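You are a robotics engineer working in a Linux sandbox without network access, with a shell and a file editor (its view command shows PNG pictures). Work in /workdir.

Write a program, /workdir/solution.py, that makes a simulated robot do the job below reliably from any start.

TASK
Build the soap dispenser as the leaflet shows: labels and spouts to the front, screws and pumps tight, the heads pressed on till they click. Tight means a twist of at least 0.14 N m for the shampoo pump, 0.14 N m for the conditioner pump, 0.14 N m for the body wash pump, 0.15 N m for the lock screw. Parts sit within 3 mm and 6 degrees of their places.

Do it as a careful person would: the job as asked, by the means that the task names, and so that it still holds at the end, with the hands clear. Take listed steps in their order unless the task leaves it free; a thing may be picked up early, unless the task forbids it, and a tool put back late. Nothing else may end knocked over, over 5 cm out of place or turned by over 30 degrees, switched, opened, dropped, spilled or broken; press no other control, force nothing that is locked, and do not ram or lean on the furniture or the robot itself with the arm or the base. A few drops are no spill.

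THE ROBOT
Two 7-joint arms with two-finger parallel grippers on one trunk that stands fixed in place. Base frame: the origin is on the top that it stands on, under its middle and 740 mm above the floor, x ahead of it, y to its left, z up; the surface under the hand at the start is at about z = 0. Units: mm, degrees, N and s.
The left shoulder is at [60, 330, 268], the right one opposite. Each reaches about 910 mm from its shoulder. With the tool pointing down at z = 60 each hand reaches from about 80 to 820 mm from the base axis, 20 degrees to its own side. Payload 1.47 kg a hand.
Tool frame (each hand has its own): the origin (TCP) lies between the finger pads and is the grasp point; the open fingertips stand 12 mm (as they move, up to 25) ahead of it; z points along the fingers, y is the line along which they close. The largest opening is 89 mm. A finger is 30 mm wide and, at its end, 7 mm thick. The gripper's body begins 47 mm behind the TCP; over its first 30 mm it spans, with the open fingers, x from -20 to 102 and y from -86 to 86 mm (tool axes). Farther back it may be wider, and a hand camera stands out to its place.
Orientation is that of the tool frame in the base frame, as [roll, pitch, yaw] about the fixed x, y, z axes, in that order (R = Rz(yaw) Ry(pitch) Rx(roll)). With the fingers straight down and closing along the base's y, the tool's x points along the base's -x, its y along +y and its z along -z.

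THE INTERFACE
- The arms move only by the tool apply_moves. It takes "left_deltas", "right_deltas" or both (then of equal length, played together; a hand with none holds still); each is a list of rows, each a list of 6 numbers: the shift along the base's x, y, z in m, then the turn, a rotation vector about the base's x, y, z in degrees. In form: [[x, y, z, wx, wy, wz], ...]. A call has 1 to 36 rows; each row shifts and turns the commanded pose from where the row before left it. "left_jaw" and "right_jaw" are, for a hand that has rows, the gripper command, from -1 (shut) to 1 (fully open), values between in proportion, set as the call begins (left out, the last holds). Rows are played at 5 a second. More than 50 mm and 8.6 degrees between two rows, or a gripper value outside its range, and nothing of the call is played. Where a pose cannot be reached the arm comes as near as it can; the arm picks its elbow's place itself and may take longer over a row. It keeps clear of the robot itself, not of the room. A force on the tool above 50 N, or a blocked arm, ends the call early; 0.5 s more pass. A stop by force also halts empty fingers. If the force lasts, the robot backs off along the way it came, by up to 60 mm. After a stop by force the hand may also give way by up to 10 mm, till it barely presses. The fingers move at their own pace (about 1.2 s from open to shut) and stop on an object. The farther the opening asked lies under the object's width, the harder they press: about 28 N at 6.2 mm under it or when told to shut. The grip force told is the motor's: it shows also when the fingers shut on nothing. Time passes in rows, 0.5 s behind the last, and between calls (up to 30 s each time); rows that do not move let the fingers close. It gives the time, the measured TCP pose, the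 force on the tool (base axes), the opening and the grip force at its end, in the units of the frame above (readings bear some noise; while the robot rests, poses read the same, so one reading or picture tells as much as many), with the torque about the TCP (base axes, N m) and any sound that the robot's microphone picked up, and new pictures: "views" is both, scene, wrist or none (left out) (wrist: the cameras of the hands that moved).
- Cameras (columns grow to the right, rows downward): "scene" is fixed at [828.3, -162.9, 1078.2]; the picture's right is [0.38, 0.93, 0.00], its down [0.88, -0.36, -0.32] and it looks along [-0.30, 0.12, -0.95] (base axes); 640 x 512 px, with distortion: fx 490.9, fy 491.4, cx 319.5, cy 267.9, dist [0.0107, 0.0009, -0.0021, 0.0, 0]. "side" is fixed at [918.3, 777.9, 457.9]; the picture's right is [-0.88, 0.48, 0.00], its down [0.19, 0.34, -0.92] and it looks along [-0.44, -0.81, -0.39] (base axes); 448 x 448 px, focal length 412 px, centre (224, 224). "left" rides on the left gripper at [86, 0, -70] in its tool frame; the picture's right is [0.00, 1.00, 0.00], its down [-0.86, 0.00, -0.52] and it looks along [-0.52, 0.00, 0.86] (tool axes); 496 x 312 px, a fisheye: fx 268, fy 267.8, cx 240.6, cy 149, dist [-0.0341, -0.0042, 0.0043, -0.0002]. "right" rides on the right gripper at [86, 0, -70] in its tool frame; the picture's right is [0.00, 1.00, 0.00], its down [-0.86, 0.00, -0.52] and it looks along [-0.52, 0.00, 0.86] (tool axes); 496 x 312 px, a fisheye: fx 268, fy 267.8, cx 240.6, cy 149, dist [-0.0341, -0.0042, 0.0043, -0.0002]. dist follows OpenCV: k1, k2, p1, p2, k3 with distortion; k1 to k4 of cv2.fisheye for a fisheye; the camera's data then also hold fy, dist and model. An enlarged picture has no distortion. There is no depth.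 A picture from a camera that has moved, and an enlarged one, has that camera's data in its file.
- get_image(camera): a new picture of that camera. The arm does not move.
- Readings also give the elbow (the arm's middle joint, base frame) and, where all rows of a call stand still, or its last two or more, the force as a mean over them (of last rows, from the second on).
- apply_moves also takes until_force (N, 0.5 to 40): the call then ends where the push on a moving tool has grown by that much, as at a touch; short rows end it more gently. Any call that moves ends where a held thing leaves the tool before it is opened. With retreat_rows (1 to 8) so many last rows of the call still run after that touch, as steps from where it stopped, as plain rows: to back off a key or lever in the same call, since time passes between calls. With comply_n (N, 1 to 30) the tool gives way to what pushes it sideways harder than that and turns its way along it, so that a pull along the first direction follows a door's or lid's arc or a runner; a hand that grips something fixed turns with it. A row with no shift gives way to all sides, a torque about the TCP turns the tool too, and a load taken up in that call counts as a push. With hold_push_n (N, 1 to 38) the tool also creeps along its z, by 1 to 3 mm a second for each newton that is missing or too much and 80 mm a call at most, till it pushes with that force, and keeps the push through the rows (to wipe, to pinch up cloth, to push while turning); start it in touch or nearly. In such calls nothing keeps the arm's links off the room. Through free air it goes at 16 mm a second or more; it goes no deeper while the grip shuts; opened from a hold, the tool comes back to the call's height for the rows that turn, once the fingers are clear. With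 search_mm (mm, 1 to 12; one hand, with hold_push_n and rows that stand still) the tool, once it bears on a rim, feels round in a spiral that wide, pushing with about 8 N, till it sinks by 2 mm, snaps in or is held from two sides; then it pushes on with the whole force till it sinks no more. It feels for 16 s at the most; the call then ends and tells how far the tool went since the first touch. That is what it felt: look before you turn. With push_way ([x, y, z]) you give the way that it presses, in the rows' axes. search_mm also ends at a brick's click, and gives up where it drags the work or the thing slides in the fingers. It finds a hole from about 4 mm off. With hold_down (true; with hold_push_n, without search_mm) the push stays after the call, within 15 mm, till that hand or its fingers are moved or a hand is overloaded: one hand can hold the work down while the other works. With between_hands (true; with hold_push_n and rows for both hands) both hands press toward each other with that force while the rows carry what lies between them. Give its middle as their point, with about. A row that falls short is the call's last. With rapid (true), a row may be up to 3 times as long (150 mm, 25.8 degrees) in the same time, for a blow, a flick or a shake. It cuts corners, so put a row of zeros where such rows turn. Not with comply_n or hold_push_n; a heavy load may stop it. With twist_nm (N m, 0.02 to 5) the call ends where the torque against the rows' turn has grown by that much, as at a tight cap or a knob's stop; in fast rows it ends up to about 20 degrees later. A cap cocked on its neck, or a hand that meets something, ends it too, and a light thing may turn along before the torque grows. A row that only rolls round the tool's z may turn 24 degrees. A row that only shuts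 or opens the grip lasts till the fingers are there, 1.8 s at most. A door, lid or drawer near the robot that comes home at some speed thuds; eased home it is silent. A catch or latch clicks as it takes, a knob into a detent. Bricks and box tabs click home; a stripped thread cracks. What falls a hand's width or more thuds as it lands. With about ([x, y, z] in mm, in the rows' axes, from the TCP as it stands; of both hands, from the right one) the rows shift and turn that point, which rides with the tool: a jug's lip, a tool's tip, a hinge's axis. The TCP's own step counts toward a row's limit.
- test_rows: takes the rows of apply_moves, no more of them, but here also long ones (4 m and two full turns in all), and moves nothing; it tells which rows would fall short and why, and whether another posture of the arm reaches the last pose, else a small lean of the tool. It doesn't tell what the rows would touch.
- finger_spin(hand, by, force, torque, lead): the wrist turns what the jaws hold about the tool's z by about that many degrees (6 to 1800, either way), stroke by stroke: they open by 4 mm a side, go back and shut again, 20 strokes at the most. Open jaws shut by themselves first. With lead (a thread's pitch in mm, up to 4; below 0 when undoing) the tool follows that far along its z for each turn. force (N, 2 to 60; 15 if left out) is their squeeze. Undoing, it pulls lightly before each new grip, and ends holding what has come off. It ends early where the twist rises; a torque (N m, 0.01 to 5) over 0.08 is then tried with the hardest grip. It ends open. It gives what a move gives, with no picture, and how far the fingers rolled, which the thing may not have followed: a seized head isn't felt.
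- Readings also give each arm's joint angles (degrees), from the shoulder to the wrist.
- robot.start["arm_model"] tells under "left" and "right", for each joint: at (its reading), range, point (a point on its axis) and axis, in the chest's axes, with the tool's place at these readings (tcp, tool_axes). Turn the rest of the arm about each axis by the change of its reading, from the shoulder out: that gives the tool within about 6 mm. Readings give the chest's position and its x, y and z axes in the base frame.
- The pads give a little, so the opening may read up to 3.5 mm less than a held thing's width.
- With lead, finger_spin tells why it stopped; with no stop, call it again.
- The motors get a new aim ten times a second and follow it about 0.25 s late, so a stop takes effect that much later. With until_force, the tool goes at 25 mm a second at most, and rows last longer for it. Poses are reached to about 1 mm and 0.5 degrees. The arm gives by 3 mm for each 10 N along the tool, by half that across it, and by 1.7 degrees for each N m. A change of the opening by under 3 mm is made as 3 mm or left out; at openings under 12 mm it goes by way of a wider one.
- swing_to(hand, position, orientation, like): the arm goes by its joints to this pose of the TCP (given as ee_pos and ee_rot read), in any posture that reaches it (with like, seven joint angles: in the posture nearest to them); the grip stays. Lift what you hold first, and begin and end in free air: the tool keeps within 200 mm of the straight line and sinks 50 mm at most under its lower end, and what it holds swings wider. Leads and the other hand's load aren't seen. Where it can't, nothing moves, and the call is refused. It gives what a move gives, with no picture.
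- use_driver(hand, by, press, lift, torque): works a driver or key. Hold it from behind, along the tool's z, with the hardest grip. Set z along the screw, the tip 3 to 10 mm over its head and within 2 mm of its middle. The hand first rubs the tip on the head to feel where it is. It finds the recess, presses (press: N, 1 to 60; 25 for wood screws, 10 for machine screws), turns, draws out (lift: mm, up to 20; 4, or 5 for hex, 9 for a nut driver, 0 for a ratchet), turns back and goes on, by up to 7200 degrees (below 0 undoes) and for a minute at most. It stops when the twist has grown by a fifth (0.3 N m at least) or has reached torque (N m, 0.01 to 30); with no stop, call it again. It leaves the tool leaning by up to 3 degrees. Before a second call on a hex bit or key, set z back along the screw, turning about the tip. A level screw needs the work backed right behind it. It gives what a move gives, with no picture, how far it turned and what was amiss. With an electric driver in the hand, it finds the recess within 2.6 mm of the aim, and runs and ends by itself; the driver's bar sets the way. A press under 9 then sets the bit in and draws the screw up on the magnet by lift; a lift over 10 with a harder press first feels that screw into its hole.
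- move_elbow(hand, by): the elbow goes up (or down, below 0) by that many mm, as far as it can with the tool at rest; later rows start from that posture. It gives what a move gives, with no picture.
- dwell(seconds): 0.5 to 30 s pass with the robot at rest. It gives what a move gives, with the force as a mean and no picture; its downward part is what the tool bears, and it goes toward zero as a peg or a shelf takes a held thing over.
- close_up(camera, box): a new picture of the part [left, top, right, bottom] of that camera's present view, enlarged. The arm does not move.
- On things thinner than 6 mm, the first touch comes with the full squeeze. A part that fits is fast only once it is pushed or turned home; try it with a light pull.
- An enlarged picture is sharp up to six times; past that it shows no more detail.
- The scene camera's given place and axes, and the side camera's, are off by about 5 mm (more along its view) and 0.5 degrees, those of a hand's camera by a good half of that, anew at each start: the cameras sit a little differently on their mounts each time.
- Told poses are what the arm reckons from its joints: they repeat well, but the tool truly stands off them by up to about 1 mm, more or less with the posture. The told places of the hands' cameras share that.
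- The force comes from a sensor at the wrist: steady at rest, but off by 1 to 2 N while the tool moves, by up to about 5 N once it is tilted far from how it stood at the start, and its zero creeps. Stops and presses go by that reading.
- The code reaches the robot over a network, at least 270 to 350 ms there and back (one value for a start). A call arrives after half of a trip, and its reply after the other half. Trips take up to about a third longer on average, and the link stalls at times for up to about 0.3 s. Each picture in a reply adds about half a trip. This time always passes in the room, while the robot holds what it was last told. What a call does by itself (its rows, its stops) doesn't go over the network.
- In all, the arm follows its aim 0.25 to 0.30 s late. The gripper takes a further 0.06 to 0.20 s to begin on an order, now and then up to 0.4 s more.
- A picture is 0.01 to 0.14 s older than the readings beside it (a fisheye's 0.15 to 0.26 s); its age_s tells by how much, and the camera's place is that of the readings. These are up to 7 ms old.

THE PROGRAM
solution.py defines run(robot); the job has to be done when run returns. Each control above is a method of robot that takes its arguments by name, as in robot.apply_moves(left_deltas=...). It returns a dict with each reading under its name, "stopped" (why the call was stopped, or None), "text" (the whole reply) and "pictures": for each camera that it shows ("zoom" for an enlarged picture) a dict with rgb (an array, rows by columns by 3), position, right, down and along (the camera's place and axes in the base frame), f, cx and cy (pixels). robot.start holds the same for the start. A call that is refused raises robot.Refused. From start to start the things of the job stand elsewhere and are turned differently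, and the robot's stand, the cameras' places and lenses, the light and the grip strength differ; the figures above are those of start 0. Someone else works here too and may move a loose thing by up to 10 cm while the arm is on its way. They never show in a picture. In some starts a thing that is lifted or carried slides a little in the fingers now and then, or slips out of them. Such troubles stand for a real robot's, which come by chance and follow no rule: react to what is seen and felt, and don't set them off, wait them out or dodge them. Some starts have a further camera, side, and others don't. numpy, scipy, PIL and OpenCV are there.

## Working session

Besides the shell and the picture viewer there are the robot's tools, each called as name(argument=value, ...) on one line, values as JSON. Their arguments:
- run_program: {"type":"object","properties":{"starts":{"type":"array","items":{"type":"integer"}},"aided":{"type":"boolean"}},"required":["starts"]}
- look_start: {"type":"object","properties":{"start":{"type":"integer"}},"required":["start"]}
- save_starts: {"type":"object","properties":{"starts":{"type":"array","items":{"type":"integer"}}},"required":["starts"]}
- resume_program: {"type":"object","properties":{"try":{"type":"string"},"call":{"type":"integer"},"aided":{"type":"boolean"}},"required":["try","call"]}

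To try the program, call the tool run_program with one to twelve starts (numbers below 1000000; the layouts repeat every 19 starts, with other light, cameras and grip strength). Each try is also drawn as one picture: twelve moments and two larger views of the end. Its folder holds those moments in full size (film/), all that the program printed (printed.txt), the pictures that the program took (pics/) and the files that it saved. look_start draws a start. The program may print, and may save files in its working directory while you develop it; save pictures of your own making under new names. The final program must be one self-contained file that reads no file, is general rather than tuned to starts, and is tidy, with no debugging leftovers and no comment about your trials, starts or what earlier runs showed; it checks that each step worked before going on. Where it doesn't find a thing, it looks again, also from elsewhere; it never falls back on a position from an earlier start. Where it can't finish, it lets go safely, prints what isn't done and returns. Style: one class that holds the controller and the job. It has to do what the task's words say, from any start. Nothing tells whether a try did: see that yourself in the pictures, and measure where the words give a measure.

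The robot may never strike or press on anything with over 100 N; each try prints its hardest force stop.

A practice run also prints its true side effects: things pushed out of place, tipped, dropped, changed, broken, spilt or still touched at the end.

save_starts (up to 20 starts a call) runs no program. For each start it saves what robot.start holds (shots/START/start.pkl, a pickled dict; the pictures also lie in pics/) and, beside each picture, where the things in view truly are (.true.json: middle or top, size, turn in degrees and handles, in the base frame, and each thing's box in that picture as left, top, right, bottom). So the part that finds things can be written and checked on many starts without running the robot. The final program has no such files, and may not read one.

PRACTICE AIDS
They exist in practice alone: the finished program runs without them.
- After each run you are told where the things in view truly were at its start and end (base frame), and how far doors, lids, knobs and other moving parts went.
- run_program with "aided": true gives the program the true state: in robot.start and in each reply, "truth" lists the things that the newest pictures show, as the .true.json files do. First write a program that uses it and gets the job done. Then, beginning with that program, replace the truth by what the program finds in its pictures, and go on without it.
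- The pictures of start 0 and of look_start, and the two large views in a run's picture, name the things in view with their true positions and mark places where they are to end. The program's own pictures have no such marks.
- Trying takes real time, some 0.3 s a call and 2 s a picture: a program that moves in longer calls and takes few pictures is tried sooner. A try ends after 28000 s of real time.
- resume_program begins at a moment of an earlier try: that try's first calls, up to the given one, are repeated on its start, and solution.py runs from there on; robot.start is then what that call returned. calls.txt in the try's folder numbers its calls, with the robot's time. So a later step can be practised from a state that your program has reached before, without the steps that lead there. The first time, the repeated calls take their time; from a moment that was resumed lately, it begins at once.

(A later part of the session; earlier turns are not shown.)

```bash
cd /workdir && cat src/b_vision.py
```

```text
# ---------------------------------------------------------------- solid models

# An upright prism with a rounded rectangle as its outline. Its kind is "body", "hole" or
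# "mark" (an outline on a top).
Solid = namedtuple("Solid", "width depth radius low high x y kind", defaults=(0.0, 0.0, "body"))


def rod(diameter, low, high, x=0.0, y=0.0, kind="body"):
    return Solid(diameter, diameter, diameter / 2, low, high, x, y, kind)


@lru_cache(maxsize=None)
def outline(solid, step):
    """Points round a solid's outline, about step apart, and their outward normals."""
    points, normals = [], []
    half = np.array([solid.width, solid.depth]) / 2 - solid.radius
    corners = half * np.array([[1, 1], [-1, 1], [-1, -1], [1, -1]])
    for k in range(4):
        count = max(1, round(solid.radius * math.pi / 2 / step))
        angles = (k + (np.arange(count) + 0.5) / count) * math.pi / 2
        arc = np.stack([np.cos(angles), np.sin(angles)], 1)
        points.append(corners[k] + solid.radius * arc)
        normals.append(arc)
        side = corners[(k + 1) % 4] - corners[k]
        count = round(np.linalg.norm(side) / step)
        points.append(corners[k] + np.outer((np.arange(count) + 0.5) / max(count, 1), side))
        facing = np.array([math.cos((k + 1) * math.pi / 2), math.sin((k + 1) * math.pi / 2)])
        points[-1] = points[-1] + solid.radius * facing
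        normals.append(np.tile(facing, (count, 1)))
    return np.vstack(points) + [solid.x, solid.y], np.vstack(normals)


@lru_cache(maxsize=None)
def surface(model):
    """Points all over a model."""
    points = []
    for solid in model:
        if solid.kind == "body":
            rim, middle = outline(solid, 4.0)[0], np.array([solid.x, solid.y])
            rings = [(rim, z) for z in np.linspace(solid.low, solid.high, math.ceil((solid.high - solid.low) / 12) + 1)]
            rings += [(middle + share * (rim[::2] - middle), z) for share in (0.3, 0.65) for z in (solid.low, solid.high)]
            points += [np.column_stack([ring, np.full(len(ring), z)]) for ring, z in rings]
    return np.vstack(points)


def extent(solid, directions):
    """How far a solid's outline extends along each of these level directions."""
    half = np.array([solid.width, solid.depth]) / 2 - solid.radius
    return np.abs(directions) @ half + solid.radius + directions @ [solid.x, solid.y]


def widened(solid, by):
    return solid._replace(width=solid.width + 2 * by, depth=solid.depth + 2 * by, radius=max(solid.radius + by, 0.1))


def grown(model, by):
    return tuple(widened(solid, by)._replace(low=solid.low - by, high=solid.high + by) for solid in model)


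MAP = (1800, 3200)  # cells of half a mm, from the base forward and to both sides


def cells(points):
    return np.round(2 * points[:, :2] + [0, MAP[1] / 2]).astype(np.int32)


def relief(things, margin):
    """A map of how high the things (models and poses) reach, each widened by a margin."""
    blocks = []
    for model, pose in things:
        for solid in model:
            solid = widened(solid, margin if solid.kind == "body" else -margin)
            if solid.kind != "mark" and min(solid.width, solid.depth) > 1:
                rim = outline(solid, 2.0)[0]
                points = apply(pose, np.vstack([np.insert(rim, 2, z, 1) for z in (solid.low, solid.high)]))
                low, high = points[:, 2].min(), points[:, 2].max()
                blocks.append((high, high if solid.kind == "body" else low, cv2.convexHull(cells(points)[:, ::-1])))
    heights = np.zeros(MAP, np.float32)
    for _, level, hull in sorted(blocks, key=lambda block: block[0]):
        cv2.fillConvexPoly(heights, hull, level)
    return heights


def ground(heights, points):
    """The heights of a relief under points."""
    return heights[tuple(np.clip(cells(points), 0, np.array(MAP) - 1).T)]


def headroom(heights, points):
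    return points[:, 2] - ground(heights, points)


COMPASS = np.array([[math.cos(k * math.pi / 8), math.sin(k * math.pi / 8)] for k in range(16)])
FACES = np.vstack([np.column_stack([COMPASS, np.zeros(16)]), [[0, 0, 1], [0, 0, -1]]])


@lru_cache(maxsize=None)
def reaches(solid):
    """How far a solid extends toward each of the faces."""
    return np.append(extent(solid, COMPASS), [solid.high, -solid.low])


def hidden(model, points, eye):
    """Which points the model's solids hide from the eye (all in the model's frame)."""
    start, rate = points @ FACES.T, (eye - points) @ FACES.T
    nearest = np.minimum(start.min(0, initial=np.inf), FACES @ eye)
    model = [solid for solid in model if (nearest < reaches(solid) + 0.25).all()]
    rate = np.where(np.abs(rate) < 1e-9, 1e-9, rate)

    def passage(solid, growth):
        cross = (reaches(solid) + growth - start) / rate
        return np.where(rate < 0, cross, 0).max(1, initial=0), np.where(rate > 0, cross, 1).min(1, initial=1)

    holes = [passage(solid, 0.25) for solid in model if solid.kind == "hole"]
    result = np.zeros(len(points), bool)
    for solid in model:
        if solid.kind == "body":
            enter, leave = passage(solid, -0.35)
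            result |= np.all([enter < leave, *((first > enter) | (last < leave) for first, last in holes)], 0)
    return result


def contour(model, eye, step):
    """Points on the model's edges, their tangents, and whether the eye sees them."""
    points, tangents = [], []
    for solid in model:
        rim, normals = outline(solid, step)
        for z in {solid.high, solid.low}:
            points.append(np.column_stack([rim, np.full(len(rim), z)]))
            tangents.append(np.column_stack([-normals[:, 1], normals[:, 0], np.zeros(len(rim))]))
        if solid.kind == "body" and solid.high - solid.low > 5:
            angles = np.radians(np.arange(0.5, 360))
            round_ = np.stack([np.cos(angles), np.sin(angles)], 1)
            facing = round_ @ eye[:2] - extent(solid, round_) > 0
            half = np.array([solid.width, solid.depth]) / 2 - solid.radius
            count = round((solid.high - solid.low) / step)
            heights = solid.low + (np.arange(count) + 0.5) / max(count, 1) * (solid.high - solid.low)
            for normal in round_[facing != np.roll(facing, 1)]:
                foot = np.sign(normal) * half + solid.radius * normal + [solid.x, solid.y]
                points.append(np.column_stack([np.tile(foot, (count, 1)), heights]))
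                tangents.append(np.tile([0.0, 0.0, 1.0], (count, 1)))
    points = np.vstack(points)
    return points, np.vstack(tangents), ~hidden(model, points, eye)


# ---------------------------------------------------------------- pictures

def camera_pose(picture):
    pose = np.eye(4)
    pose[:3] = np.column_stack([picture[k] for k in ("right", "down", "along", "position")])
    pose[:3, :3] = Rotation.from_matrix(pose[:3, :3]).as_matrix()
    return pose


def make_view(picture, mount, screens=()):
    """A picture with its camera's pose, corrected by mount. Screens: (model, pose) in its way."""
    told = camera_pose(picture)
    image = cv2.GaussianBlur(picture["rgb"].astype(np.float32), (0, 0), 0.9)
    noise = float(np.quantile(np.sqrt((np.diff(image, axis=1) ** 2).mean(2)), 0.4))
    return dict(picture, told=told, pose=told @ mount, image=image, noise=noise, screens=list(screens), fields={})


def shrunk(picture, factor):
    """An enlarged picture with fewer pixels, and so with less noise."""
    if factor >= 1:
        return picture
    rgb = cv2.resize(picture["rgb"].astype(np.float32), None, fx=factor, fy=factor, interpolation=cv2.INTER_AREA)
    return dict(picture, rgb=rgb, f=picture["f"] * factor, fy=picture.get("fy", picture["f"]) * factor,
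                **{key: (picture[key] + 0.5) * factor - 0.5 for key in ("cx", "cy")})


def project(view, points, pose=None):
    local = apply(inv(view["pose"] if pose is None else pose), points)
    x, y, z = local[..., 0], local[..., 1], local[..., 2]
    if view.get("model") == "fisheye":
        radius = np.hypot(x, y) + 1e-9
        angle = np.arctan2(radius, z)
        scale = angle * np.polyval(np.append(view["dist"][::-1], 1), angle ** 2) / radius
        x, y = x * scale, y * scale
    else:
        x, y = x / np.maximum(z, 1e-3), y / np.maximum(z, 1e-3)
        if view.get("model") == "radial":
            k1, k2, p1, p2, k3 = view["dist"]
            r2 = x * x + y * y
            gain = 1 + r2 * (k1 + r2 * (k2 + r2 * k3))
            x, y = (x * gain + 2 * p1 * x * y + p2 * (r2 + 2 * x * x),
                    y * gain + 2 * p2 * x * y + p1 * (r2 + 2 * y * y))
    return np.stack([view["cx"] + view["f"] * x, view["cy"] + view.get("fy", view["f"]) * y], -1)


def sample(image, pixels):
    pixels = np.asarray(pixels, np.float32)
    grid = pixels.reshape(len(pixels), -1, 2)
    values = cv2.remap(image, grid, None, cv2.INTER_LINEAR, borderMode=cv2.BORDER_REPLICATE)
    return values.reshape(pixels.shape[:-1] + image.shape[2:])


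def in_sight(view, points, others=()):
    pixels = project(view, points)
    seen = ((pixels > 3) & (pixels < np.array(view["image"].shape[1::-1]) - 4)).all(-1)
    for model, pose in view["screens"] + list(others):
        back = inv(pose)
        seen[seen] = ~hidden(model, apply(back, points[seen]), apply(back, view["pose"][:3, 3]))
    return seen


def grain(view, point):
    """The size of a pixel at a point, in mm."""
    return 0.1 / max(np.linalg.norm(np.diff(project(view, [point, point + 0.1 * view["pose"][:3, 0]]), axis=0)), 1e-3)


def visible_edges(view, model, pose, step, others=()):
    """The model's edge points that a view shows, with their pixels and normals in the picture."""
    points, tangents, seen = contour(model, apply(inv(pose), view["pose"][:3, 3]), step)
    seen[seen] = in_sight(view, apply(pose, points[seen]), others)
    points, tangents = points[seen], tangents[seen]
    pixels = project(view, apply(pose, points))
    along = project(view, apply(pose, points + 0.1 * tangents)) - pixels
    along /= np.linalg.norm(along, axis=1, keepdims=True) + 1e-9
    return points, pixels, along[:, ::-1] * [1, -1]


def edge_field(image, blur):
    """Thin edges as a blurred field of doubled normal angles: about 1 long on a clear edge."""
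    light = np.log(image + 14.0)
    gx, gy = (cv2.Sobel(light, cv2.CV_32F, dx, 1 - dx, scale=0.125) for dx in (1, 0))
    xx, yy, xy = (gx * gx).mean(2), (gy * gy).mean(2), (gx * gy).mean(2)
    power = xx + yy
    angle = 0.5 * np.arctan2(2 * xy, xx - yy)
    rows, columns = np.indices(power.shape, np.float32)
    ridge = np.ones(power.shape, bool)
    for way in (1, -1):
        ridge &= power >= cv2.remap(power, columns + way * np.cos(angle), rows + way * np.sin(angle), cv2.INTER_LINEAR)
    field = np.dstack([xx - yy, 2 * xy]) * (ridge / (power + 0.02 ** 2))[..., None]
    field = cv2.GaussianBlur(field.astype(np.float32), (0, 0), blur) * (2.5 * blur)
    return field / np.maximum(np.linalg.norm(field, axis=2, keepdims=True), 1)


def doubled(normals):
    return np.stack([normals[..., 0] ** 2 - normals[..., 1] ** 2, 2 * normals[..., 0] * normals[..., 1]], -1)


def nearest_edges(view, pixels, normals, window):
    """For each pixel the offset along its normal to the best edge within window, and its trust."""
    offsets = np.arange(-math.ceil(window) - 2, math.ceil(window) + 2.1, 0.5)
    line = pixels[:, None] + offsets[None, :, None] * normals[:, None]
    sideways = normals[:, None, ::-1] * [1.2, -1.2]
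    profile = sum(sample(view["image"], line + k * sideways) for k in (-1, 0, 1)) / 3
    slope = np.sqrt(((profile[:, 2:] - profile[:, :-2]) ** 2).mean(2))
    faint = 0.02 * (profile[:, 2:-2].mean(2) + 14.0) + view["noise"]
    peak = (slope[:, 1:-1] >= slope[:, 2:]) & (slope[:, 1:-1] > slope[:, :-2])
    trust = peak * slope[:, 1:-1] ** 2 / (slope[:, 1:-1] ** 2 + faint ** 2)
    best = np.argmax(trust * np.exp(-(offsets[2:-2] / window) ** 2), axis=1)
    index = np.arange(len(best))
    before, at, after = (slope[index, best + k] for k in range(3))
    found = offsets[2:-2][best] + 0.25 * np.clip((after - before) / (2 * at - before - after + 1e-6), -1, 1)
    return found, trust[index, best] * (np.abs(found) <= window)


def stepped(pose, pivot, step):
    """A pose after a step (a shift and a rotation vector) in the pivot's frame."""
    return pivot @ nudge(step) @ inv(pivot) @ pose


def motion(view, points, pose, pivot):
    """How the pixels of model points move with six small steps of the model."""
    base = project(view, apply(pose, points))
    after = [project(view, apply(stepped(pose, pivot, step), points)) for step in 0.01 * np.eye(6)]
    return (np.stack(after, -1) - base[..., None]) / 0.01


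def spacing(model):
    """A step between edge points that suits the model's size."""
    size = max(max(s.width, s.depth, s.high - s.low) for s in model)
    return float(np.clip(size / 50, 0.6, 2.5))


def edge_terms(view, model, pose, pivot, window, others):
    """Linear equations (rows, offsets, weights) that draw a model onto the edges of one view."""
    points, pixels, normals = visible_edges(view, model, pose, spacing(model), others)
    if len(points) < 5:
        return np.zeros((0, 6)), np.zeros(0), np.zeros(0)
    size = grain(view, apply(pose, points.mean(0)))
    window = max(window / size, 1.5)
    offsets, trust = nearest_edges(view, pixels, normals, window)
    rows = np.einsum("ni,nij->nj", normals, motion(view, points, pose, pivot))
    return rows, offsets, trust / (1 + (offsets / (0.4 * window)) ** 2)


def agreement(views, model, pose, others=(), window=0.45):
    """The share of the model's visible edges that the views bear out."""
    trusts = [np.zeros(5)]
    for view in views:
        points, pixels, normals = visible_edges(view, model, pose, spacing(model), others)
        if len(points):
            near = max(window / grain(view, apply(pose, points.mean(0))), 1.0)
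            trusts.append(nearest_edges(view, pixels, normals, near)[1])
    return float(np.concatenate(trusts).mean())


def refine(views, model, pose, pivot, slack, others=(), windows=(1.5, 1.0, 0.7, 0.5, 0.4, 0.4)):
    """Draws a pose onto the nearest edges. Slack: how free each of its six steps is, 0 for fixed."""
    slack = np.asarray(slack, float)
    total = np.zeros(6)
    for window in windows:
        terms = [edge_terms(view, model, pose, pivot, window, others) for view in views]
        rows, offsets, weights = (np.concatenate(part) for part in zip(*terms))
        rows = rows * slack
        normal = rows.T @ (rows * 0.2 * weights[:, None]) + np.eye(6)
        step = np.linalg.solve(normal, rows.T @ (0.2 * weights * offsets) - total)
        total += step
        pose = stepped(pose, pivot, step * slack)
    return pose


def scan(views, model, pose, pivot, spans, step, others):
    """Tries a lattice of small steps (spans: six half widths) from a pose; gives the best three."""
    lever = np.abs(apply(inv(pivot) @ pose, surface(model))).max()
    pitches = np.array([step] * 3 + [math.degrees(1.5 * step / lever)] * 3)
    axes = [pitch * np.arange(-count, count + 1) for pitch, count in zip(pitches, np.floor(spans / pitches + 0.3))]
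    lattice = np.stack(np.meshgrid(*axes, indexing="ij"), -1).reshape(-1, 6).astype(np.float32)
    scores = np.zeros(len(lattice))
    for view in views:
        points, pixels, normals = visible_edges(view, model, pose, spacing(model), others)
        if len(points) < 5:
            continue
        every = slice(None, None, 1 + len(points) // 250)
        blur = round(max(0.6 * step / grain(view, apply(pose, points.mean(0))), 1.0), 1)
        if blur not in view["fields"]:
            view["fields"][blur] = edge_field(view["image"], blur)
        moves = motion(view, points[every], pose, pivot).astype(np.float32)
        for first in range(0, len(lattice), 4000):
            tried = pixels[every] + np.tensordot(lattice[first:first + 4000], moves, (1, 2))
            values = sample(view["fields"][blur], tried) * doubled(normals[every])
            scores[first:first + 4000] += np.maximum(values.sum(2), 0).sum(1) * every.step
    poses = []
    while len(poses) < 3 and scores.max() >= 0:
        best = lattice[np.argmax(scores)]
        poses.append(stepped(pose, pivot, best))
        scores[(np.abs(lattice - best) <= 2.5 * pitches).all(1)] = -1
    return poses


def fit(views, model, pose, spans, others=(), step=1.0, pivot=None):
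    """The pose near this one that suits the views best, and their agreement with it.

    The spans bound the six steps, which are taken about the pivot or else in a level frame.
    """
    pivot = flat(*pose[:3, 3], yaw_of(pose)) if pivot is None else pivot
    poses = [refine(views, model, start, pivot, spans, others, (1.2 * step, 0.8 * step, 0.6, 0.4, 0.4))
             for start in scan(views, model, pose, pivot, spans, step, others)]
    return best_of((each, agreement(views, model, each, others)) for each in poses)


def best_of(fits):
    return max(fits, key=lambda each: each[1])


def calibrate(sightings):
    """Finds a camera's mount, and the level poses of things that stand on the table.

    A sighting is a model and a list of views, each with the model's pose as that view shows it.
    """
    marks = [(index, view, visible_edges(view, model, pose, 8.0)[0], pose)
             for index, (model, seen) in enumerate(sightings) for view, pose in seen]

    def unpack(values):
        return nudge(values[:6]), [flat(x, y, 0, yaw) for x, y, yaw in values[6:].reshape(-1, 3)]

    def errors(values):
        mount, poses = unpack(values)
        offsets = [(project(view, apply(poses[index], points), view["told"] @ mount)
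                    - project(view, apply(pose, points))).ravel() / math.sqrt(len(points))
                   for index, view, points, pose in marks]
        return np.concatenate([*offsets, values[:6] * [0.03, 0.03, 0.02, 0.3, 0.3, 0.3]])

    starts = [(*seen[0][1][:2, 3], yaw_of(seen[0][1])) for _, seen in sightings]
    return unpack(least_squares(errors, np.append(np.zeros(6), starts)).x)
```

```bash
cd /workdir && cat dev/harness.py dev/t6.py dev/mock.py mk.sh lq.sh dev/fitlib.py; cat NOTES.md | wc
```

```text
# ================= development harness (not part of the final program)
import pickle, time, traceback, base64, zlib, os
np.set_printoptions(suppress=True, precision=2, linewidth=170)
def xyzw(p): return np.array([*p[:3,3],yaw_of(p),lean_of(p)])
def six(p): return np.array([*p[:3,3],*Rotation.from_matrix(p[:3,:3]).as_rotvec(degrees=True)])
def draw(view,items,gain=1.3,others=()):
    im=(255*(np.clip(view['rgb'][...,::-1],0,255)/255.)**(1/gain)).astype(np.uint8).copy()
    for model,pose in items:
        pts,px,n=visible_edges(view,model,pose,spacing(model),others)
        if not len(pts): continue
        o,t=nearest_edges(view,px,n,max(.45/grain(view,apply(pose,pts.mean(0))),1))
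        for p,k in zip(px,t): cv2.circle(im,tuple(int(v) for v in p*16),14,(0,255,0) if k>.5 else(0,0,255),-1,cv2.LINE_AA,4)
    return im
def slim(v): return {k:x for k,x in v.items() if k not in('image','fields')}
T0=time.time(); LOG=[]; FITS=[]; COUNT=[0]; LOUD=[False]
def log(*a):
    line=f'[{COUNT[0]} {time.time()-T0:.0f}] '+' '.join(str(x) for x in a); LOG.append(line)
    if LOUD[0]: print(line)
    open('log.txt','a').write(line+'\n')
_fit=fit; PEND=[]; SAVE=[True]
def fit(views,model,pose,spans,others=(),step=1.0,pivot=None):
    r=_fit(views,model,pose,spans,others,step,pivot)
    PEND.append((views,model,pose,spans,others,step,pivot,r)); return r
def flush(tag,pose=None):
    if not PEND: return
    views,model,start,spans,others,step,pivot,r=max(PEND,key=lambda p:p[7][1]) if pose is None else min(PEND,key=lambda p:np.abs(p[7][0]-pose).sum()); PEND.clear()
    k=len(FITS); FITS.append(dict(tag=tag,views=[slim(v) for v in views],model=[tuple(s) for s in model],start=start,spans=spans,others=[([tuple(s) for s in m],p) for m,p in others],step=step,pivot=pivot,pose=r[0],score=r[1],call=COUNT[0]))
    for v in FITS[-1]['views']: v['screens']=[([tuple(s) for s in m],p) for m,p in v['screens']]
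    log(f'  fit{k}',tag,xyzw(r[0]),'d',six(inv(start)@r[0]),f'score {r[1]:.2f}')
    im=draw(views[-1],[(model,r[0])],others=others); cv2.putText(im,f'{k} c{COUNT[0]} {tag} {r[1]:.2f}',(3,14),0,.5,(0,255,255),1); cv2.imwrite(f'fit{k:03}.jpg',im)
class TimeUp(BaseException): pass
class Dev(Builder):
    truth={}
    def call(self,control,**a):
        COUNT[0]+=1
        if self.state['t']>self.cap: self.cap=1e9; raise TimeUp()
        r=Builder.call(self,control,**a)
        for t in r.get('truth') or []:
            old=self.truth.get(t['name']); self.truth[t['name']]=t
            if t['name']!='lock screw' and old and np.abs(np.array(old['centre'])-t['centre']).max()>0.5 and 'tray' not in t['name'] and 'towel' not in t['name'] and 'leaflet' not in t['name']: log('      TRUE',t['name'],t['centre'],t['yaw'],'tilt',t['tilt'])
        sc=[(t['centre'],t['tilt']) for t in r.get('truth') or [] if t['name']=='lock screw']
        new=[x for x in sc if x not in self.truth.setdefault('screws',[])]
        if new: self.truth['screws']+=new; log('      TRUE screw',new)
        if control not in('get_image','close_up'):
            h='left' if any('left' in str(k) for k in list(a)+[a.get('hand')]) else 'right'
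            opts={k:v for k,v in a.items() if 'deltas' not in k}
            extra={k:v for k,v in r.items() if k not in self.robot.start and k!='truth' and 'so far' not in k and 'mean force' not in k and 'joints allow' not in k and not k.startswith('stopped in') and not (control=='move_elbow' and 'out of reach' in k)}
            if control=='test_rows': log('   ',r['text'][:600].replace('\n',' / '))
            else: log('   ',h[0],control if control!='apply_moves' else len(a[h+'_deltas']),opts or '',f"t{r['t']:.0f}",xyzw(self.reading(h))[:3],f'y{tool_yaw(self.reading(h)):.0f} l{180-lean_of(self.reading(h)):.1f}','F',np.array(r[h+'_wrist_force']),'T',np.array(r[h+'_torque']),'gap',r[h+'_finger_gap'],r[h+'_gripper_force'],'J',[round(j) for j in r[h+'_joint angles']],(r['stopped'] or '')[:18],extra or '')
            if control not in('apply_moves','test_rows','move_elbow') or (r['stopped'] and 'as much as was asked' not in r['stopped']): log('      TEXT',' / '.join(l for l in r['text'].split('\n') if not l.startswith(('left_','right_','chest','t:','left joints','right joints')))[:500])
        return r
    def note(self,what,*a):
        if what=='calibrated': log('mount',a[0],six(a[1]),'stand',xyzw(a[2]),np.round(a[3],2)); PEND.clear()
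        elif what=='find':
            f=sorted(a[1],key=lambda x:-x[1]); log('find',a[0],xyzw(f[0][0]),np.array([x[1] for x in f[:4]])); PEND.clear()
        elif what in('inspect','examined'):
            p,x=a[-2:]; log(what,xyzw(p@shift(z=12*(what=='inspect'))),round(x,2)); flush(what,p)
        elif what=='plan':
            name,(hand,hold),take,cost,start,goal,aside=a; t=start@hold.pose
            log('PLAN',name,hand,f'w{hold.width} take {take:.1f} lean {180-lean_of(t):.0f} wound {wrist_turn(hand,t):.0f} cost {cost:.1f}','ASIDE '+str(xyzw(goal)) if aside else '')
        elif what=='shove': log('SHOVE',a[:3],[xyzw(p) for p in a[3:] if p is not None])
        else: log(what,*[six(x) if getattr(x,'shape',0)==(4,4) else x for x in a])
        if what=='FAILED':
            try: self.snap('failed',self.places['stand'][:3,3] if 'stand' in self.places else (500,0),250)
            except Exception as e: log('snap',e)
    def measure(self,views,name,spans):
        PEND.clear(); r=Builder.measure(self,views,name,spans); flush(name); return r
    def check_load(self,view,widely):
        PEND.clear(); Builder.check_load(self,view,widely); flush('held '+self.load.name,self.tools[self.load.hand]@self.load.grip)
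    def face_front(self,name):
        Builder.face_front(self,name); flush('label'); log('front',xyzw(self.places[name]))
    cap=1e9
    def attempt(self,step):
        log('STEP',step.what,f"t{self.state['t']:.0f}"); return Builder.attempt(self,step)
    def only(self,*words):
        all_=list(Builder.steps(self)); self.steps=lambda:[s for s in all_ if any(w in s.what for w in words)]; self.build(); del self.steps
    def layout(self):
        t=[t for t in self.robot.start['truth'] if t['name']=='dispenser stand'][0]['centre']
        return min(STANDS,key=lambda k:np.linalg.norm(np.array(STANDS[k])-t[:2]))
    def snap(self,tag,centre,half=130):
        v=self.look('scene',((Solid(2*half,2*half,1,0,half),),shift(*centre[:2])),margin=0); cv2.imwrite(f'snap_{COUNT[0]}_{tag}.jpg',np.clip(v['rgb'][...,::-1],0,255).astype(np.uint8)); return v
def guarded(f):
    def run(robot):
        try: f(robot)
        except TimeUp: log('TIME UP'); print('time up')
        except Exception: log(traceback.format_exc()); print(traceback.format_exc()[-900:])
        finally: pickle.dump(FITS,open('fits.pkl','wb'))
    return run
STANDS={0: [496.0, 10.0], 1: [492.0, 5.0], 2: [488.0, -3.0], 3: [449.0, 70.0], 4: [460.0, 23.0], 5: [478.0, -14.0], 6: [537.0, -1.0], 7: [503.0, -38.0], 8: [484.0, 55.0], 9: [561.0, 32.0], 10: [557.0, -82.0], 11: [539.0, 96.0], 12: [528.0, 6.0], 13: [551.0, 50.0], 14: [423.0, -34.0], 15: [525.0, -105.0], 16: [536.0, 51.0], 17: [537.0, 77.0], 18: [558.0, -124.0]}
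ATTEMPTS=3
class T6(Dev):
    def press_head(self,colour):
        Dev.press_head(self,colour)
        if colour=='green':
            name='green head'; hand,hold=self.hh; tool=self.pose_of(name)@hold.pose
            self.travel(hand,shift(z=45)@tool,hold.opening)
            if self.lower(hand,tool,4,step=3,beyond=0)<2:
                self.jaws(hand,0); log('TURN TEST')
                for by in(-9,9):
                    self.move(hand,stepped(self.tools[hand],self.pose_of(name),(0,0,0,0,0,by)),rate=1,twist_nm=0.1)
                    self.look(hand,(HEAD,self.pose_of(name)),margin=10)
                self.jaws(hand,hold.opening)
            self.rise(hand,45); self.confirm(hand,name)
    def note(self,what,*a):
        if what=='plan': self.hh=a[1]
        Dev.note(self,what,*a)
    def build(self,skip):
        steps=[s for s in self.steps() if not any(w in s.what for w in skip)]; bad=[]
        while steps:
            step=min((s for s in steps if s.stage==steps[0].stage),key=lambda s:self.hemmed_in(s.part)); steps.remove(step)
            try: ok=self.attempt(step)
            except Exception: log(traceback.format_exc()); ok=False
            if not ok:
                bad.append(step.what)
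                if step.stage in(1,4,5): break
                if self.load:
                    try: self.withdraw(); self.set_down(self.load.origin)
                    except Exception: log(traceback.format_exc()); break
                w=step.what.split()
                if 'screw' in step.what: steps=[s for s in steps if ' '.join(w[-2:]) not in s.what]
                if 'pump' in step.what: steps=[s for s in steps if w[-2]+' head' not in s.what]
        self.finish(); print('BAD',bad,[s.what for s in steps]); log('END',bad)
@guarded
def run(robot):
    b=T6(robot); L=b.layout(); log('LAYOUT',L); b.cap=1450
    b.build(('pump','head') if L in(2,3,8,14,15,18,6,10) else ('screw',))
    b.snap('end',b.places['stand'][:3,3])
exec(open('/workdir/dev/s3.py').read().split("if __name__")[0])
LY={2:(-5,-124,0),18:(1,-126,180),8:(-3,-91,180),14:(29,-91,15),15:(-23,-99,85),3:(30,-159,120)}
def true_screws(s,A):
    out=[]
    for x in truth(s)['lock screw']:
        if x['tilt']>45:
            a=LY[s]; out.append(A@flat(a[0],a[1],4 if a[1]>-140 else 0,a[2])@LYING)
        else: out.append(shift(*x['centre'][:2],4))
    if len(out)<2: out.append(A@shift(-2,-108,4))
    return out
class Refused(Exception): pass
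class Mock:
    Refused=Refused
    def __init__(self,s):
        self.start=pickle.load(open(f'/workdir/shots/{s}/start.pkl','rb')); self.st=dict(self.start); self.t=0; self.calls=0; self.pics=0; self.low=(99,)
        self.T={}
        for h in SIDES:
            p=shift(*self.st[h+'_ee_pos']); p[:3,:3]=Rotation.from_euler('xyz',self.st[h+'_ee_rot'],degrees=True).as_matrix(); self.T[h]=p
        self.j7={h:self.st[h+'_joint angles'][6] for h in SIDES}; self.maxj=0; self.far=0
    def reply(self,stopped=None):
        r=dict(self.st); self.calls+=1
        for h,p in self.T.items():
            r[h+'_ee_pos']=p[:3,3].tolist(); r[h+'_ee_rot']=Rotation.from_matrix(p[:3,:3]).as_euler('xyz',degrees=True).tolist()
            r[h+'_joint angles']=[0]*6+[self.j7[h]]; r[h+'_elbow']=shoulder(h)+[0,0,200]
        r['stopped']=stopped; r['t']=self.t; return r
    def apply_moves(self,**a):
        for h in SIDES:
            if h+'_deltas' in a:
                rows=np.array(a[h+'_deltas']); assert len(rows)<=36; self.t+=len(rows)*.2+.9
                assert np.linalg.norm(rows[:,:3],axis=1).max()<=.05 and np.linalg.norm(rows[:,3:],axis=1).max()<=8.6,rows
                if h+'_jaw' in a:
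                    g=44.5*(a[h+'_jaw']+1); self.st[h+'_finger_gap']=g if g>1 else self.b.lasthold.width; self.st[h+'_gripper_force']=0 if g>1 else 28
                b=self.b; skip=b.touching
                R=relief(b.world(skip),0); gp=surface(gripper(round(self.st[h+'_finger_gap'])))
                if a.get('until_force',0)>=18: rows=rows[:3]
                ab=self.T[h][:3,3]+a['about'] if 'about' in a else None
                for r in rows:
                    p=self.T[h]; c=p[:3,3] if ab is None else ab; q=shift(*(c+1000*r[:3]))@turn(*r[3:])@shift(*-c)@p
                    self.j7[h]+=SIDES[h]*wrap(wrist_turn(h,q)-wrist_turn(h,p)); self.T[h]=q; self.maxj=max(self.maxj,abs(self.j7[h]))
                    if 'until_force' in a: self.t+=max(0,np.linalg.norm(r[:3])*1000/25-.2)
                    self.low=min(self.low,(round(headroom(R,apply(q,gp)).min(),1),b.what,self.calls))
                    d=np.linalg.norm(arm_line(h,q)[0]-shoulder(h))
                    if d>642: print('   stretch',round(d),b.what,q[:3,3].round())
                    self.far=max(self.far,d)
        r=self.reply('twist' if 'twist_nm' in a or a.get('until_force',0)>=18 else None)
        if a.get('until_force',0)>=28: r['heard']='snap'
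        return r
    def finger_spin(self,hand,by,lead,**a):
        self.T[hand]=shift(z=-3*lead)@self.T[hand]; self.t+=65; return self.reply('the torque asked' if lead<.3 or lead>2 else None)
    def move_elbow(self,**a): return self.reply()
class MB(Builder):
    touching=None; what=''
    def look(self,*a,**k): self.robot.pics+=1; self.robot.t+=.6
    def survey(self):
        self.overview(); self.places.update(self.TP)
        for hand in SIDES:
            stand=self.places['stand']
            for spin,height in((-115,175),(-40,215),(40,165),(115,190)): self.look_from(hand,bearing(hand,stand)+spin,40,height,STAND,stand,10)
    def find_screws(self):
        self.overview()
        for n,p in zip(SCREWS,sorted(self.TS,key=lean_of)):
            spot=shift(*p[:2,3]); hand=self.nearer_hand(shift(y=100)@spot)
            for spin in(-60,60): self.look_from(hand,bearing(hand,spot)+spin,10,75,(rod(60,0,30),),spot,4)
            self.places[n]=p
    def face_front(self,name):
        hand=self.nearer_hand(self.places[name]); P=sorted(turned(self.places[name],90),key=lambda p:p[0,1])
        for p in P[:3]:
            self.look_from(hand,yaw_of(p)-90,45,185,FLASK,p,10)
            if not differ(p,self.places[name],1,1): break
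    def measure(self,*a): return 1.0
    def check_load(self,*a,**k): pass
    def take(self,name,*a): self.touching=name; Builder.take(self,name,*a)
    def tighten(self,name,*a): self.touching=name; Builder.tighten(self,name,*a)
    def peck_in(self,goal,within): return Builder.peck_in(self,shift(z=(7+2)*(within>5)+1.5*(within<5))@goal,within)
    def recover(self,n): self.withdraw()
    def attempt(self,st): self.what=st.what; return Builder.attempt(self,st)
    def examine(self,name): self.pushed=self.places[name]; Builder.examine(self,name)
    def inspect(self,spot):
        spot=shift(*spot[:2]); hand=self.nearer_hand(shift(y=100)@spot)
        for spin in(-60,60): self.look_from(hand,bearing(hand,spot)+spin,10,75,(rod(60,0,30),),spot,4)
        return self.pushed,1
    def shove(self,name): self.touching=name; self.pre=self.places[name]; Builder.shove(self,name)
    def note(self,w,*a):
        if w=='shove':
            cost,hand,gap,st,en=a
            if cost<np.inf: d=en[:3,3]-st[:3,3]; d*=1-4/np.linalg.norm(d); self.pushed=shift(*d)@self.pre; self.plans.append(f'SHOVE{hand[0]}{180-lean_of(st):.0f}g{gap}d{np.linalg.norm(d):.0f}/{cost:.1f}')
        if w=='plan':
            name,(hand,hold),take,cost,start,goal,aside=a; self.lasthold=hold
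            tool=start@hold.pose
            self.plans.append(f"{''.join(x[0] for x in name.split()) if ' ' in name else name[:2]}:{hand[0]}{180-lean_of(tool):.0f}/{take:.1f}+{cost:.1f}"+('*' if aside else '')+(f'@{goal[:2,3].round()}w{hold.width}' if aside else ''))
if __name__=='__main__':
  for s in map(int,sys.argv[1:]):
    t=time.time(); r=Mock(s); b=MB(r); r.b=b; b.plans=[]; b.TP=true_places(s); b.TS=true_screws(s,b.TP['pump tray'])
    import io,contextlib; o=io.StringIO()
    with contextlib.redirect_stdout(o): b.build()
    L=list(dict.fromkeys(l[:90] for l in o.getvalue().split('\n') if l and 'is built' not in l)); print(s,*L[:3],f't{r.t:.0f} calls{r.calls} pics{r.pics} j7 {r.maxj:.0f} far{r.far:.0f} low {r.low[0]:.1f} {r.low[1][4:]}',f'',' '.join(p for p in b.plans[6:] if 'SHOVE' in p or sum(map(float,p.split('/')[1].split('*')[0].split('+')))>3),flush=True)
#!/bin/bash
cd /workdir; export OMP_NUM_THREADS=1; (timeout 550 python3 dev/mock.py 0 2 3 6 8 9 10 11 12 13 > /tmp/o0 2>&1 & timeout 550 python3 dev/mock.py 1 4 5 7 14 15 16 17 18 > /tmp/o1 2>&1; wait); sort -n /tmp/o0 /tmp/o1 | cut -c1-260
#!/bin/bash
# short log
./lg.sh $1 $2 ${3:-0} ${4:-99999} 400 | grep -v "CHECKPOINT" | sed -E "s/ T \[[^]]*\]//; s/ J \[[^]]*\]//; s/'until_force'/uf/; s/ [0-9.]+s$//; s/stopped in row/STOP/" | cut -c1-${5:-170}
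exec(open('/workdir/dev/vis.py').read())
def six(p): return np.array([*p[:3,3],*Rotation.from_matrix(p[:3,:3]).as_rotvec(degrees=True)])
def M(m): return tuple(Solid(*s) for s in m)
def load(run):
    F=pickle.load(open((glob.glob(f"/workdir/runs/{run}/fits.pkl")+glob.glob(f"/workdir/runs/{run}*/fits.pkl"))[0],'rb'))
    for f in F:
        f['model']=M(f['model']); f['others']=[(M(m),p) for m,p in f['others']]
        f['views']=[review(v) for v in f['views']]
    return F
     36     839    5150
```

```bash
cd /workdir && sed -n 580,600p src/e_robot.py; ls runs | tail -30; cat runs/015_start93/printed.txt | tail -30
```

```text
        self.places[name] = push @ pose
        self.examine(name)

    def tool_for(self, pose):
        """The tool's pose that brings the held part to this pose."""
        return pose @ inv(self.load.grip)

    def held(self):
        return model_of(self.load.name), self.tools[self.load.hand] @ self.load.grip

    def let_go(self):
        """Opens the hand that holds a part and takes it up; tells which hand that is."""
        hand, width, self.load = self.load.hand, self.load.width, None
        self.jaws(hand, opening_for(width))
        self.rise(hand, 45)
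        return hand

    def set_down(self, place):
        """Stands or lays the held part on a free place."""
        hand, name = self.load[:2]
        self.travel(hand, self.tool_for(shift(z=40) @ place))
013_start46
013_start47
013_start48
013_start52
013_start53
013_start56
014_start59
014_start60
014_start63
014_start65
014_start66
014_start67
014_start68
014_start71
014_start72
014_start73
014_start74
014_start75
015_start78
015_start79
015_start82
015_start84
015_start85
015_start86
015_start88
015_start90
015_start91
015_start92
015_start93
015_start94
the orange flask: the orange flask slipped out of the fingers
the orange flask: the orange flask is not to be found
the orange flask: the orange flask is not to be found
BAD ['the orange flask'] ['the green flask', 'the blue flask', 'the yoke', 'the orange pump', 'the green pump', 'the blue pump', 'the orange head', 'the green head', 'the blue head']
```

```bash
cd /workdir && grep -n "slipped\|FAILED\|STEP" runs/015_start93/log.txt | cut -c1-200; grep -n "slipped" runs/01[0-5]*/log.txt | cut -c1-200
```

```text
2:[0 0] STEP finding the parts t0
37:[25 502] STEP the drip pan t98
69:[42 646] STEP the drip grid t162
116:[65 866] STEP the orange flask t218
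135:[77 975] FAILED the orange flask the orange flask slipped out of the fingers
162:[94 1165] FAILED the orange flask the orange flask is not to be found
188:[111 1385] FAILED the orange flask the orange flask is not to be found
runs/013_start43/log.txt:79:[51 607] FAILED the drip grid the grid slipped out of the fingers
runs/014_start59/log.txt:749:[393 4544] FAILED the second screw the second screw slipped out of the fingers
runs/014_start72/log.txt:1006:[442 4627] FAILED the yoke the yoke slipped out of the fingers
runs/015_start85/log.txt:50:[33 567] FAILED the drip pan the pan slipped out of the fingers
runs/015_start85/log.txt:160:[91 1161] FAILED the drip grid the grid slipped out of the fingers
runs/015_start86/log.txt:84:[51 731] FAILED the drip grid the grid slipped out of the fingers
runs/015_start93/log.txt:135:[77 975] FAILED the orange flask the orange flask slipped out of the fingers
```

```bash
cd /workdir && sed -n 116,140p runs/015_start93/log.txt | cut -c1-330; echo; sed -n 44,52p runs/015_start85/log.txt | cut -c1-330; echo; sed -n 152,162p runs/015_start85/log.txt | cut -c1-330; echo;  sed -n 76,86p runs/015_start86/log.txt | cut -c1-330
```

```text
[65 866] STEP the orange flask t218
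[66 881]     l 23  t224 [330.3 540.3 329.7] y38 l0.2 F [ 0.8 -0.3 -0.2] T [0.05 0.12 0.  ] gap 18.3 0.1 J [-31, -27, -5, 126, -2, 81, 2]  
[67 889]     r 15  t228 [ 496.8 -143.7  184.8] y0 l0.6 F [ 0.3 -0.6 -0.2] T [ 0.1   0.04 -0.01] gap 13.9 0.0 J [1, 4, 23, 120, -2, 56, 25]  
[68 892]   fit12 label [ 451.22 -144.45    4.     88.57    0.  ] d [-0.65 -0.89  0.    0.    0.   -1.52] score 0.79
[68 892] front [ 451.22 -144.45    4.     88.57    0.  ]
[68 892] PLAN orange flask left w46 take 0.0 lean 0 wound -41 cost 0.4 
[69 903]     r 15  t233 [ 328.7 -540.1  329.7] y-38 l0.5 F [-0.1 -0.3  0. ] T [ 0.04 -0.03  0.  ] gap 13.9 0.0 J [-24, -27, -11, 125, -5, 82, 5]  
[70 917]     l 22 {'left_jaw': 0.2584269662921348} t239 [ 451.2 -143.7  176.9] y269 l0.1 F [ 0.6 -0.1 -0.4] T [0.01 0.08 0.  ] gap 56.4 0.1 J [25, 35, 35, 83, -21, 68, -29]  
[71 920]   fit13 orange flask [ 449.48 -143.72    4.     89.63    0.  ] d [0.68 1.76 0.   0.   0.   1.06] score 0.90
[72 924]     l 2  t241 [ 449.4 -143.7  159.7] y269 l0.4 F [ 0.9 -0.3 -0.3] T [0.03 0.12 0.  ] gap 56.4 0.1 J [25, 36, 34, 84, -21, 66, -28]  
[73 935]     l 14 {'until_force': 6} t245 [ 449.5 -143.8   94.8] y269 l0.4 F [ 0.7 -0.3 -0.2] T [0.05 0.09 0.  ] gap 56.4 0.0 J [25, 41, 34, 88, -25, 59, -25]  
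[74 938]     l 4 {'until_force': 3} t247 [ 449.4 -143.8   91. ] y269 l0.4 F [ 0.9 -0.3 -0.2] T [0.04 0.14 0.01] gap 56.4 0.1 J [25, 41, 34, 88, -26, 59, -25]  
[75 946]       TRUE shampoo flask [449.0, -144.0, 67.0] 89.0 tilt 0
[75 946]     l 3 {'left_jaw': -1.0} t249 [ 449.4 -143.9   91.3] y269 l0.4 F [ 1.  -0.6 -0.1] T [0.08 0.14 0.  ] gap 45.9 27.7 J [25, 41, 34, 88, -26, 59, -25]  
[76 955]       TRUE shampoo flask [449.0, -144.0, 87.0] 89.0 tilt 0
[76 955]     l 4 {'until_force': 7} t251 [ 449.2 -144.1  111.5] y269 l0.3 F [ 0.9 -0.4 -0.9] T [0.05 0.13 0.01] gap 45.9 27.2 J [24, 40, 34, 88, -24, 61, -26]  
[77 975]       TRUE shampoo flask [641.0, -118.0, 35.0] -32.0 tilt 88
[77 975]     l 27  t255 [534.2  34.6 231.4] y14 l0.2 F [ 1.  -0.3 -0.5] T [0.04 0.14 0.01] gap 8.7 0.9 J [17, 18, 18, 94, -6, 69, 50] stopped in row 17  
[77 975]       TEXT stopped in row 17 (left hand): the held thing left the tool; the commanded pose is now the measured one
[77 975] FAILED the orange flask the orange flask slipped out of the fingers
[78 977]       TRUE shampoo flask [640.0, -120.0, 34.0] -28.0 tilt 84
[79 983]     l 5  t257 [533.9  35.  256.6] y14 l0.3 F [ 1.1 -0.3 -0.5] T [0.04 0.15 0.  ] gap 0.0 22.6 J [17, 17, 18, 91, -6, 73, 50]  
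[80 993]     l 17  t262 [329.5 540.4 330.9] y38 l0.1 F [ 0.9 -0.3 -0.3] T [0.04 0.13 0.01] gap 0.0 22.9 J [-12, -29, -20, 125, -9, 82, 10]  
[83 1009] find stand [ 538.76   76.27    0.   -111.71    0.  ] [0.83 0.82 0.66 0.6 ]
[83 1017] find pump tray [532.09 397.93   0.    86.37   0.  ] [0.85 0.84 0.61 0.59]

[31 552]     r 3 {'right_jaw': -1.0} t140 [ 607.8 -264.2   36. ] y92 l0.1 F [-0.2  0.2  0. ] T [-0.03 -0.04  0.  ] gap 2.6 24.5 J [5, 31, 2, 109, -1, 41, -84]  
[32 558]       TRUE drip pan [626.0, -264.0, 31.0] 92.0 tilt 0
[32 558]     r 4 {'until_force': 7} t141 [ 607.1 -264.5   56.5] y92 l0.1 F [ 0.1  0.4 -0.5] T [-0.06  0.02  0.01] gap 2.6 24.8 J [5, 28, 2, 109, -1, 43, -84]  
[33 567]       TRUE drip pan [628.0, -215.0, 15.0] 71.0 tilt 5
[33 567]     r 22  t144 [ 600.9 -166.6  171.7] y57 l0.3 F [0.1 0.2 0.2] T [-0.03  0.    0.  ] gap 0.0 22.5 J [15, 21, 2, 99, -1, 60, -40] stopped in row 8 ( {'heard': 'thud'}
[33 567]       TEXT heard: thud / stopped in row 8 (right hand): the held thing left the tool; the commanded pose is now the measured one
[33 567] FAILED the drip pan the pan slipped out of the fingers
[35 574]     r 3 {'right_jaw': -0.6853932584269663} t146 [ 601.  -166.4  171.6] y57 l0.3 F [-0.2  0.2  0. ] T [-0.03 -0.02  0.01] gap 13.9 0.0 J [15, 21, 2, 99, -1, 60, -40]  
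[36 578]     r 5  t148 [ 600.9 -166.5  197.1] y57 l0.2 F [-0.1  0.1 -0.1] T [-0.02 -0.01  0.  ] gap 13.9 0.0 J [15, 20, 2, 96, -1, 64, -40]  

[87 1131]     l 5 {'until_force': 6} t319 [596.9 314.8  43.7] y-87 l0.2 F [-0.1  0.2 -0.6] T [-0.04 -0.01  0.02] gap 17.5 0.0 J [8, 28, -7, 112, 5, 40, -89]  
[88 1135]     l 4 {'until_force': 3} t321 [597.2 314.7  41. ] y-87 l0.2 F [ 0.   0.2 -0.5] T [-0.05  0.01  0.01] gap 17.5 0.1 J [8, 28, -7, 112, 5, 40, -89]  
[89 1145]     l 3 {'left_jaw': -1.0} t323 [597.2 314.8  41. ] y-87 l0.2 F [-0.1  0.2 -0.6] T [-0.02  0.01  0.  ] gap 7.9 27.4 J [8, 28, -7, 112, 5, 40, -89]  
[90 1153]       TRUE drip grid [597.0, 315.0, 36.0] 93.0 tilt 0
[90 1153]     l 4 {'until_force': 7} t325 [596.4 314.6  61. ] y-87 l0.2 F [-0.2  0.  -1.8] T [-0.02 -0.01  0.01] gap 7.9 27.8 J [8, 26, -7, 112, 5, 42, -89]  
[91 1161]       TRUE drip grid [595.0, 314.0, 16.0] 93.0 tilt 0
[91 1161]     l 15  t327 [592.8 268.3 177.4] y-76 l0.3 F [-0.1  0.2 -0.7] T [-0.03  0.    0.02] gap 0.0 23.2 J [12, 15, -6, 106, 2, 59, -70] stopped in row 5 ( 
[91 1161]       TEXT stopped in row 5 (left hand): the held thing left the tool; the commanded pose is now the measured one
[91 1161] FAILED the drip grid the grid slipped out of the fingers
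[93 1176]     l 3 {'left_jaw': -0.6853932584269663} t329 [592.8 268.2 177.3] y-76 l0.3 F [-0.2  0.1 -0.8] T [-0.01 -0.02  0.01] gap 13.9 0.2 J [12, 15, -6, 106, 2, 59, -70]  
[94 1180]     l 5  t331 [592.8 268.3 203.1] y-76 l0.2 F [-0.2  0.2 -0.7] T [-0.03 -0.03  0.01] gap 13.9 0.0 J [12, 14, -6, 104, 1, 62, -70]  

[48 697]     l 4 {'until_force': 3} t182 [578.7 171.2  41. ] y-90 l0.4 F [-0.1  0.4  0.2] T [-0.06 -0.01  0.  ] gap 18.4 0.1 J [14, 29, 3, 111, -2, 40, -72]  
[49 710]       TRUE drip grid [579.0, 171.0, 16.0] 90.0 tilt 0
[49 710]     l 3 {'left_jaw': -1.0} t185 [578.8 171.5  39.8] y-90 l0.3 F [-0.1  0.4  0.2] T [-0.06 -0.02  0.  ] gap 8.1 27.8 J [14, 29, 3, 111, -2, 40, -72]  
[50 720]       TRUE drip grid [578.0, 171.0, 36.0] 90.0 tilt 0
[50 720]     l 4 {'until_force': 7} t186 [578.1 171.4  60.3] y-90 l0.3 F [-0.1  0.2 -1.3] T [-0.01 -0.02 -0.01] gap 8.1 27.7 J [14, 26, 4, 111, -2, 43, -72]  
[51 731]       TRUE drip grid [579.0, 170.0, 16.0] 90.0 tilt 0
[51 731]     l 14  t188 [570.3 134.  181.4] y-89 l0.4 F [-0.2  0.2 -0.2] T [-0.02 -0.03 -0.02] gap 0.0 20.7 J [16, 17, 6, 103, -2, 60, -66] stopped in row 5 ( 
[51 731]       TEXT stopped in row 5 (left hand): the held thing left the tool; the commanded pose is now the measured one
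[51 731] FAILED the drip grid the grid slipped out of the fingers
[53 743]     l 3 {'left_jaw': -0.6853932584269663} t190 [570.5 134.2 181.5] y-89 l0.4 F [-0.1  0.4 -0.1] T [-0.05 -0.02  0.  ] gap 14.0 0.0 J [16, 17, 6, 103, -2, 60, -66]  
[54 748]     l 5  t192 [570.4 133.9 206.8] y-89 l0.4 F [-0.2  0.2 -0.1] T [-0.03 -0.04 -0.01] gap 14.0 0.1 J [16, 16, 6, 101, -2, 64, -67]  
```

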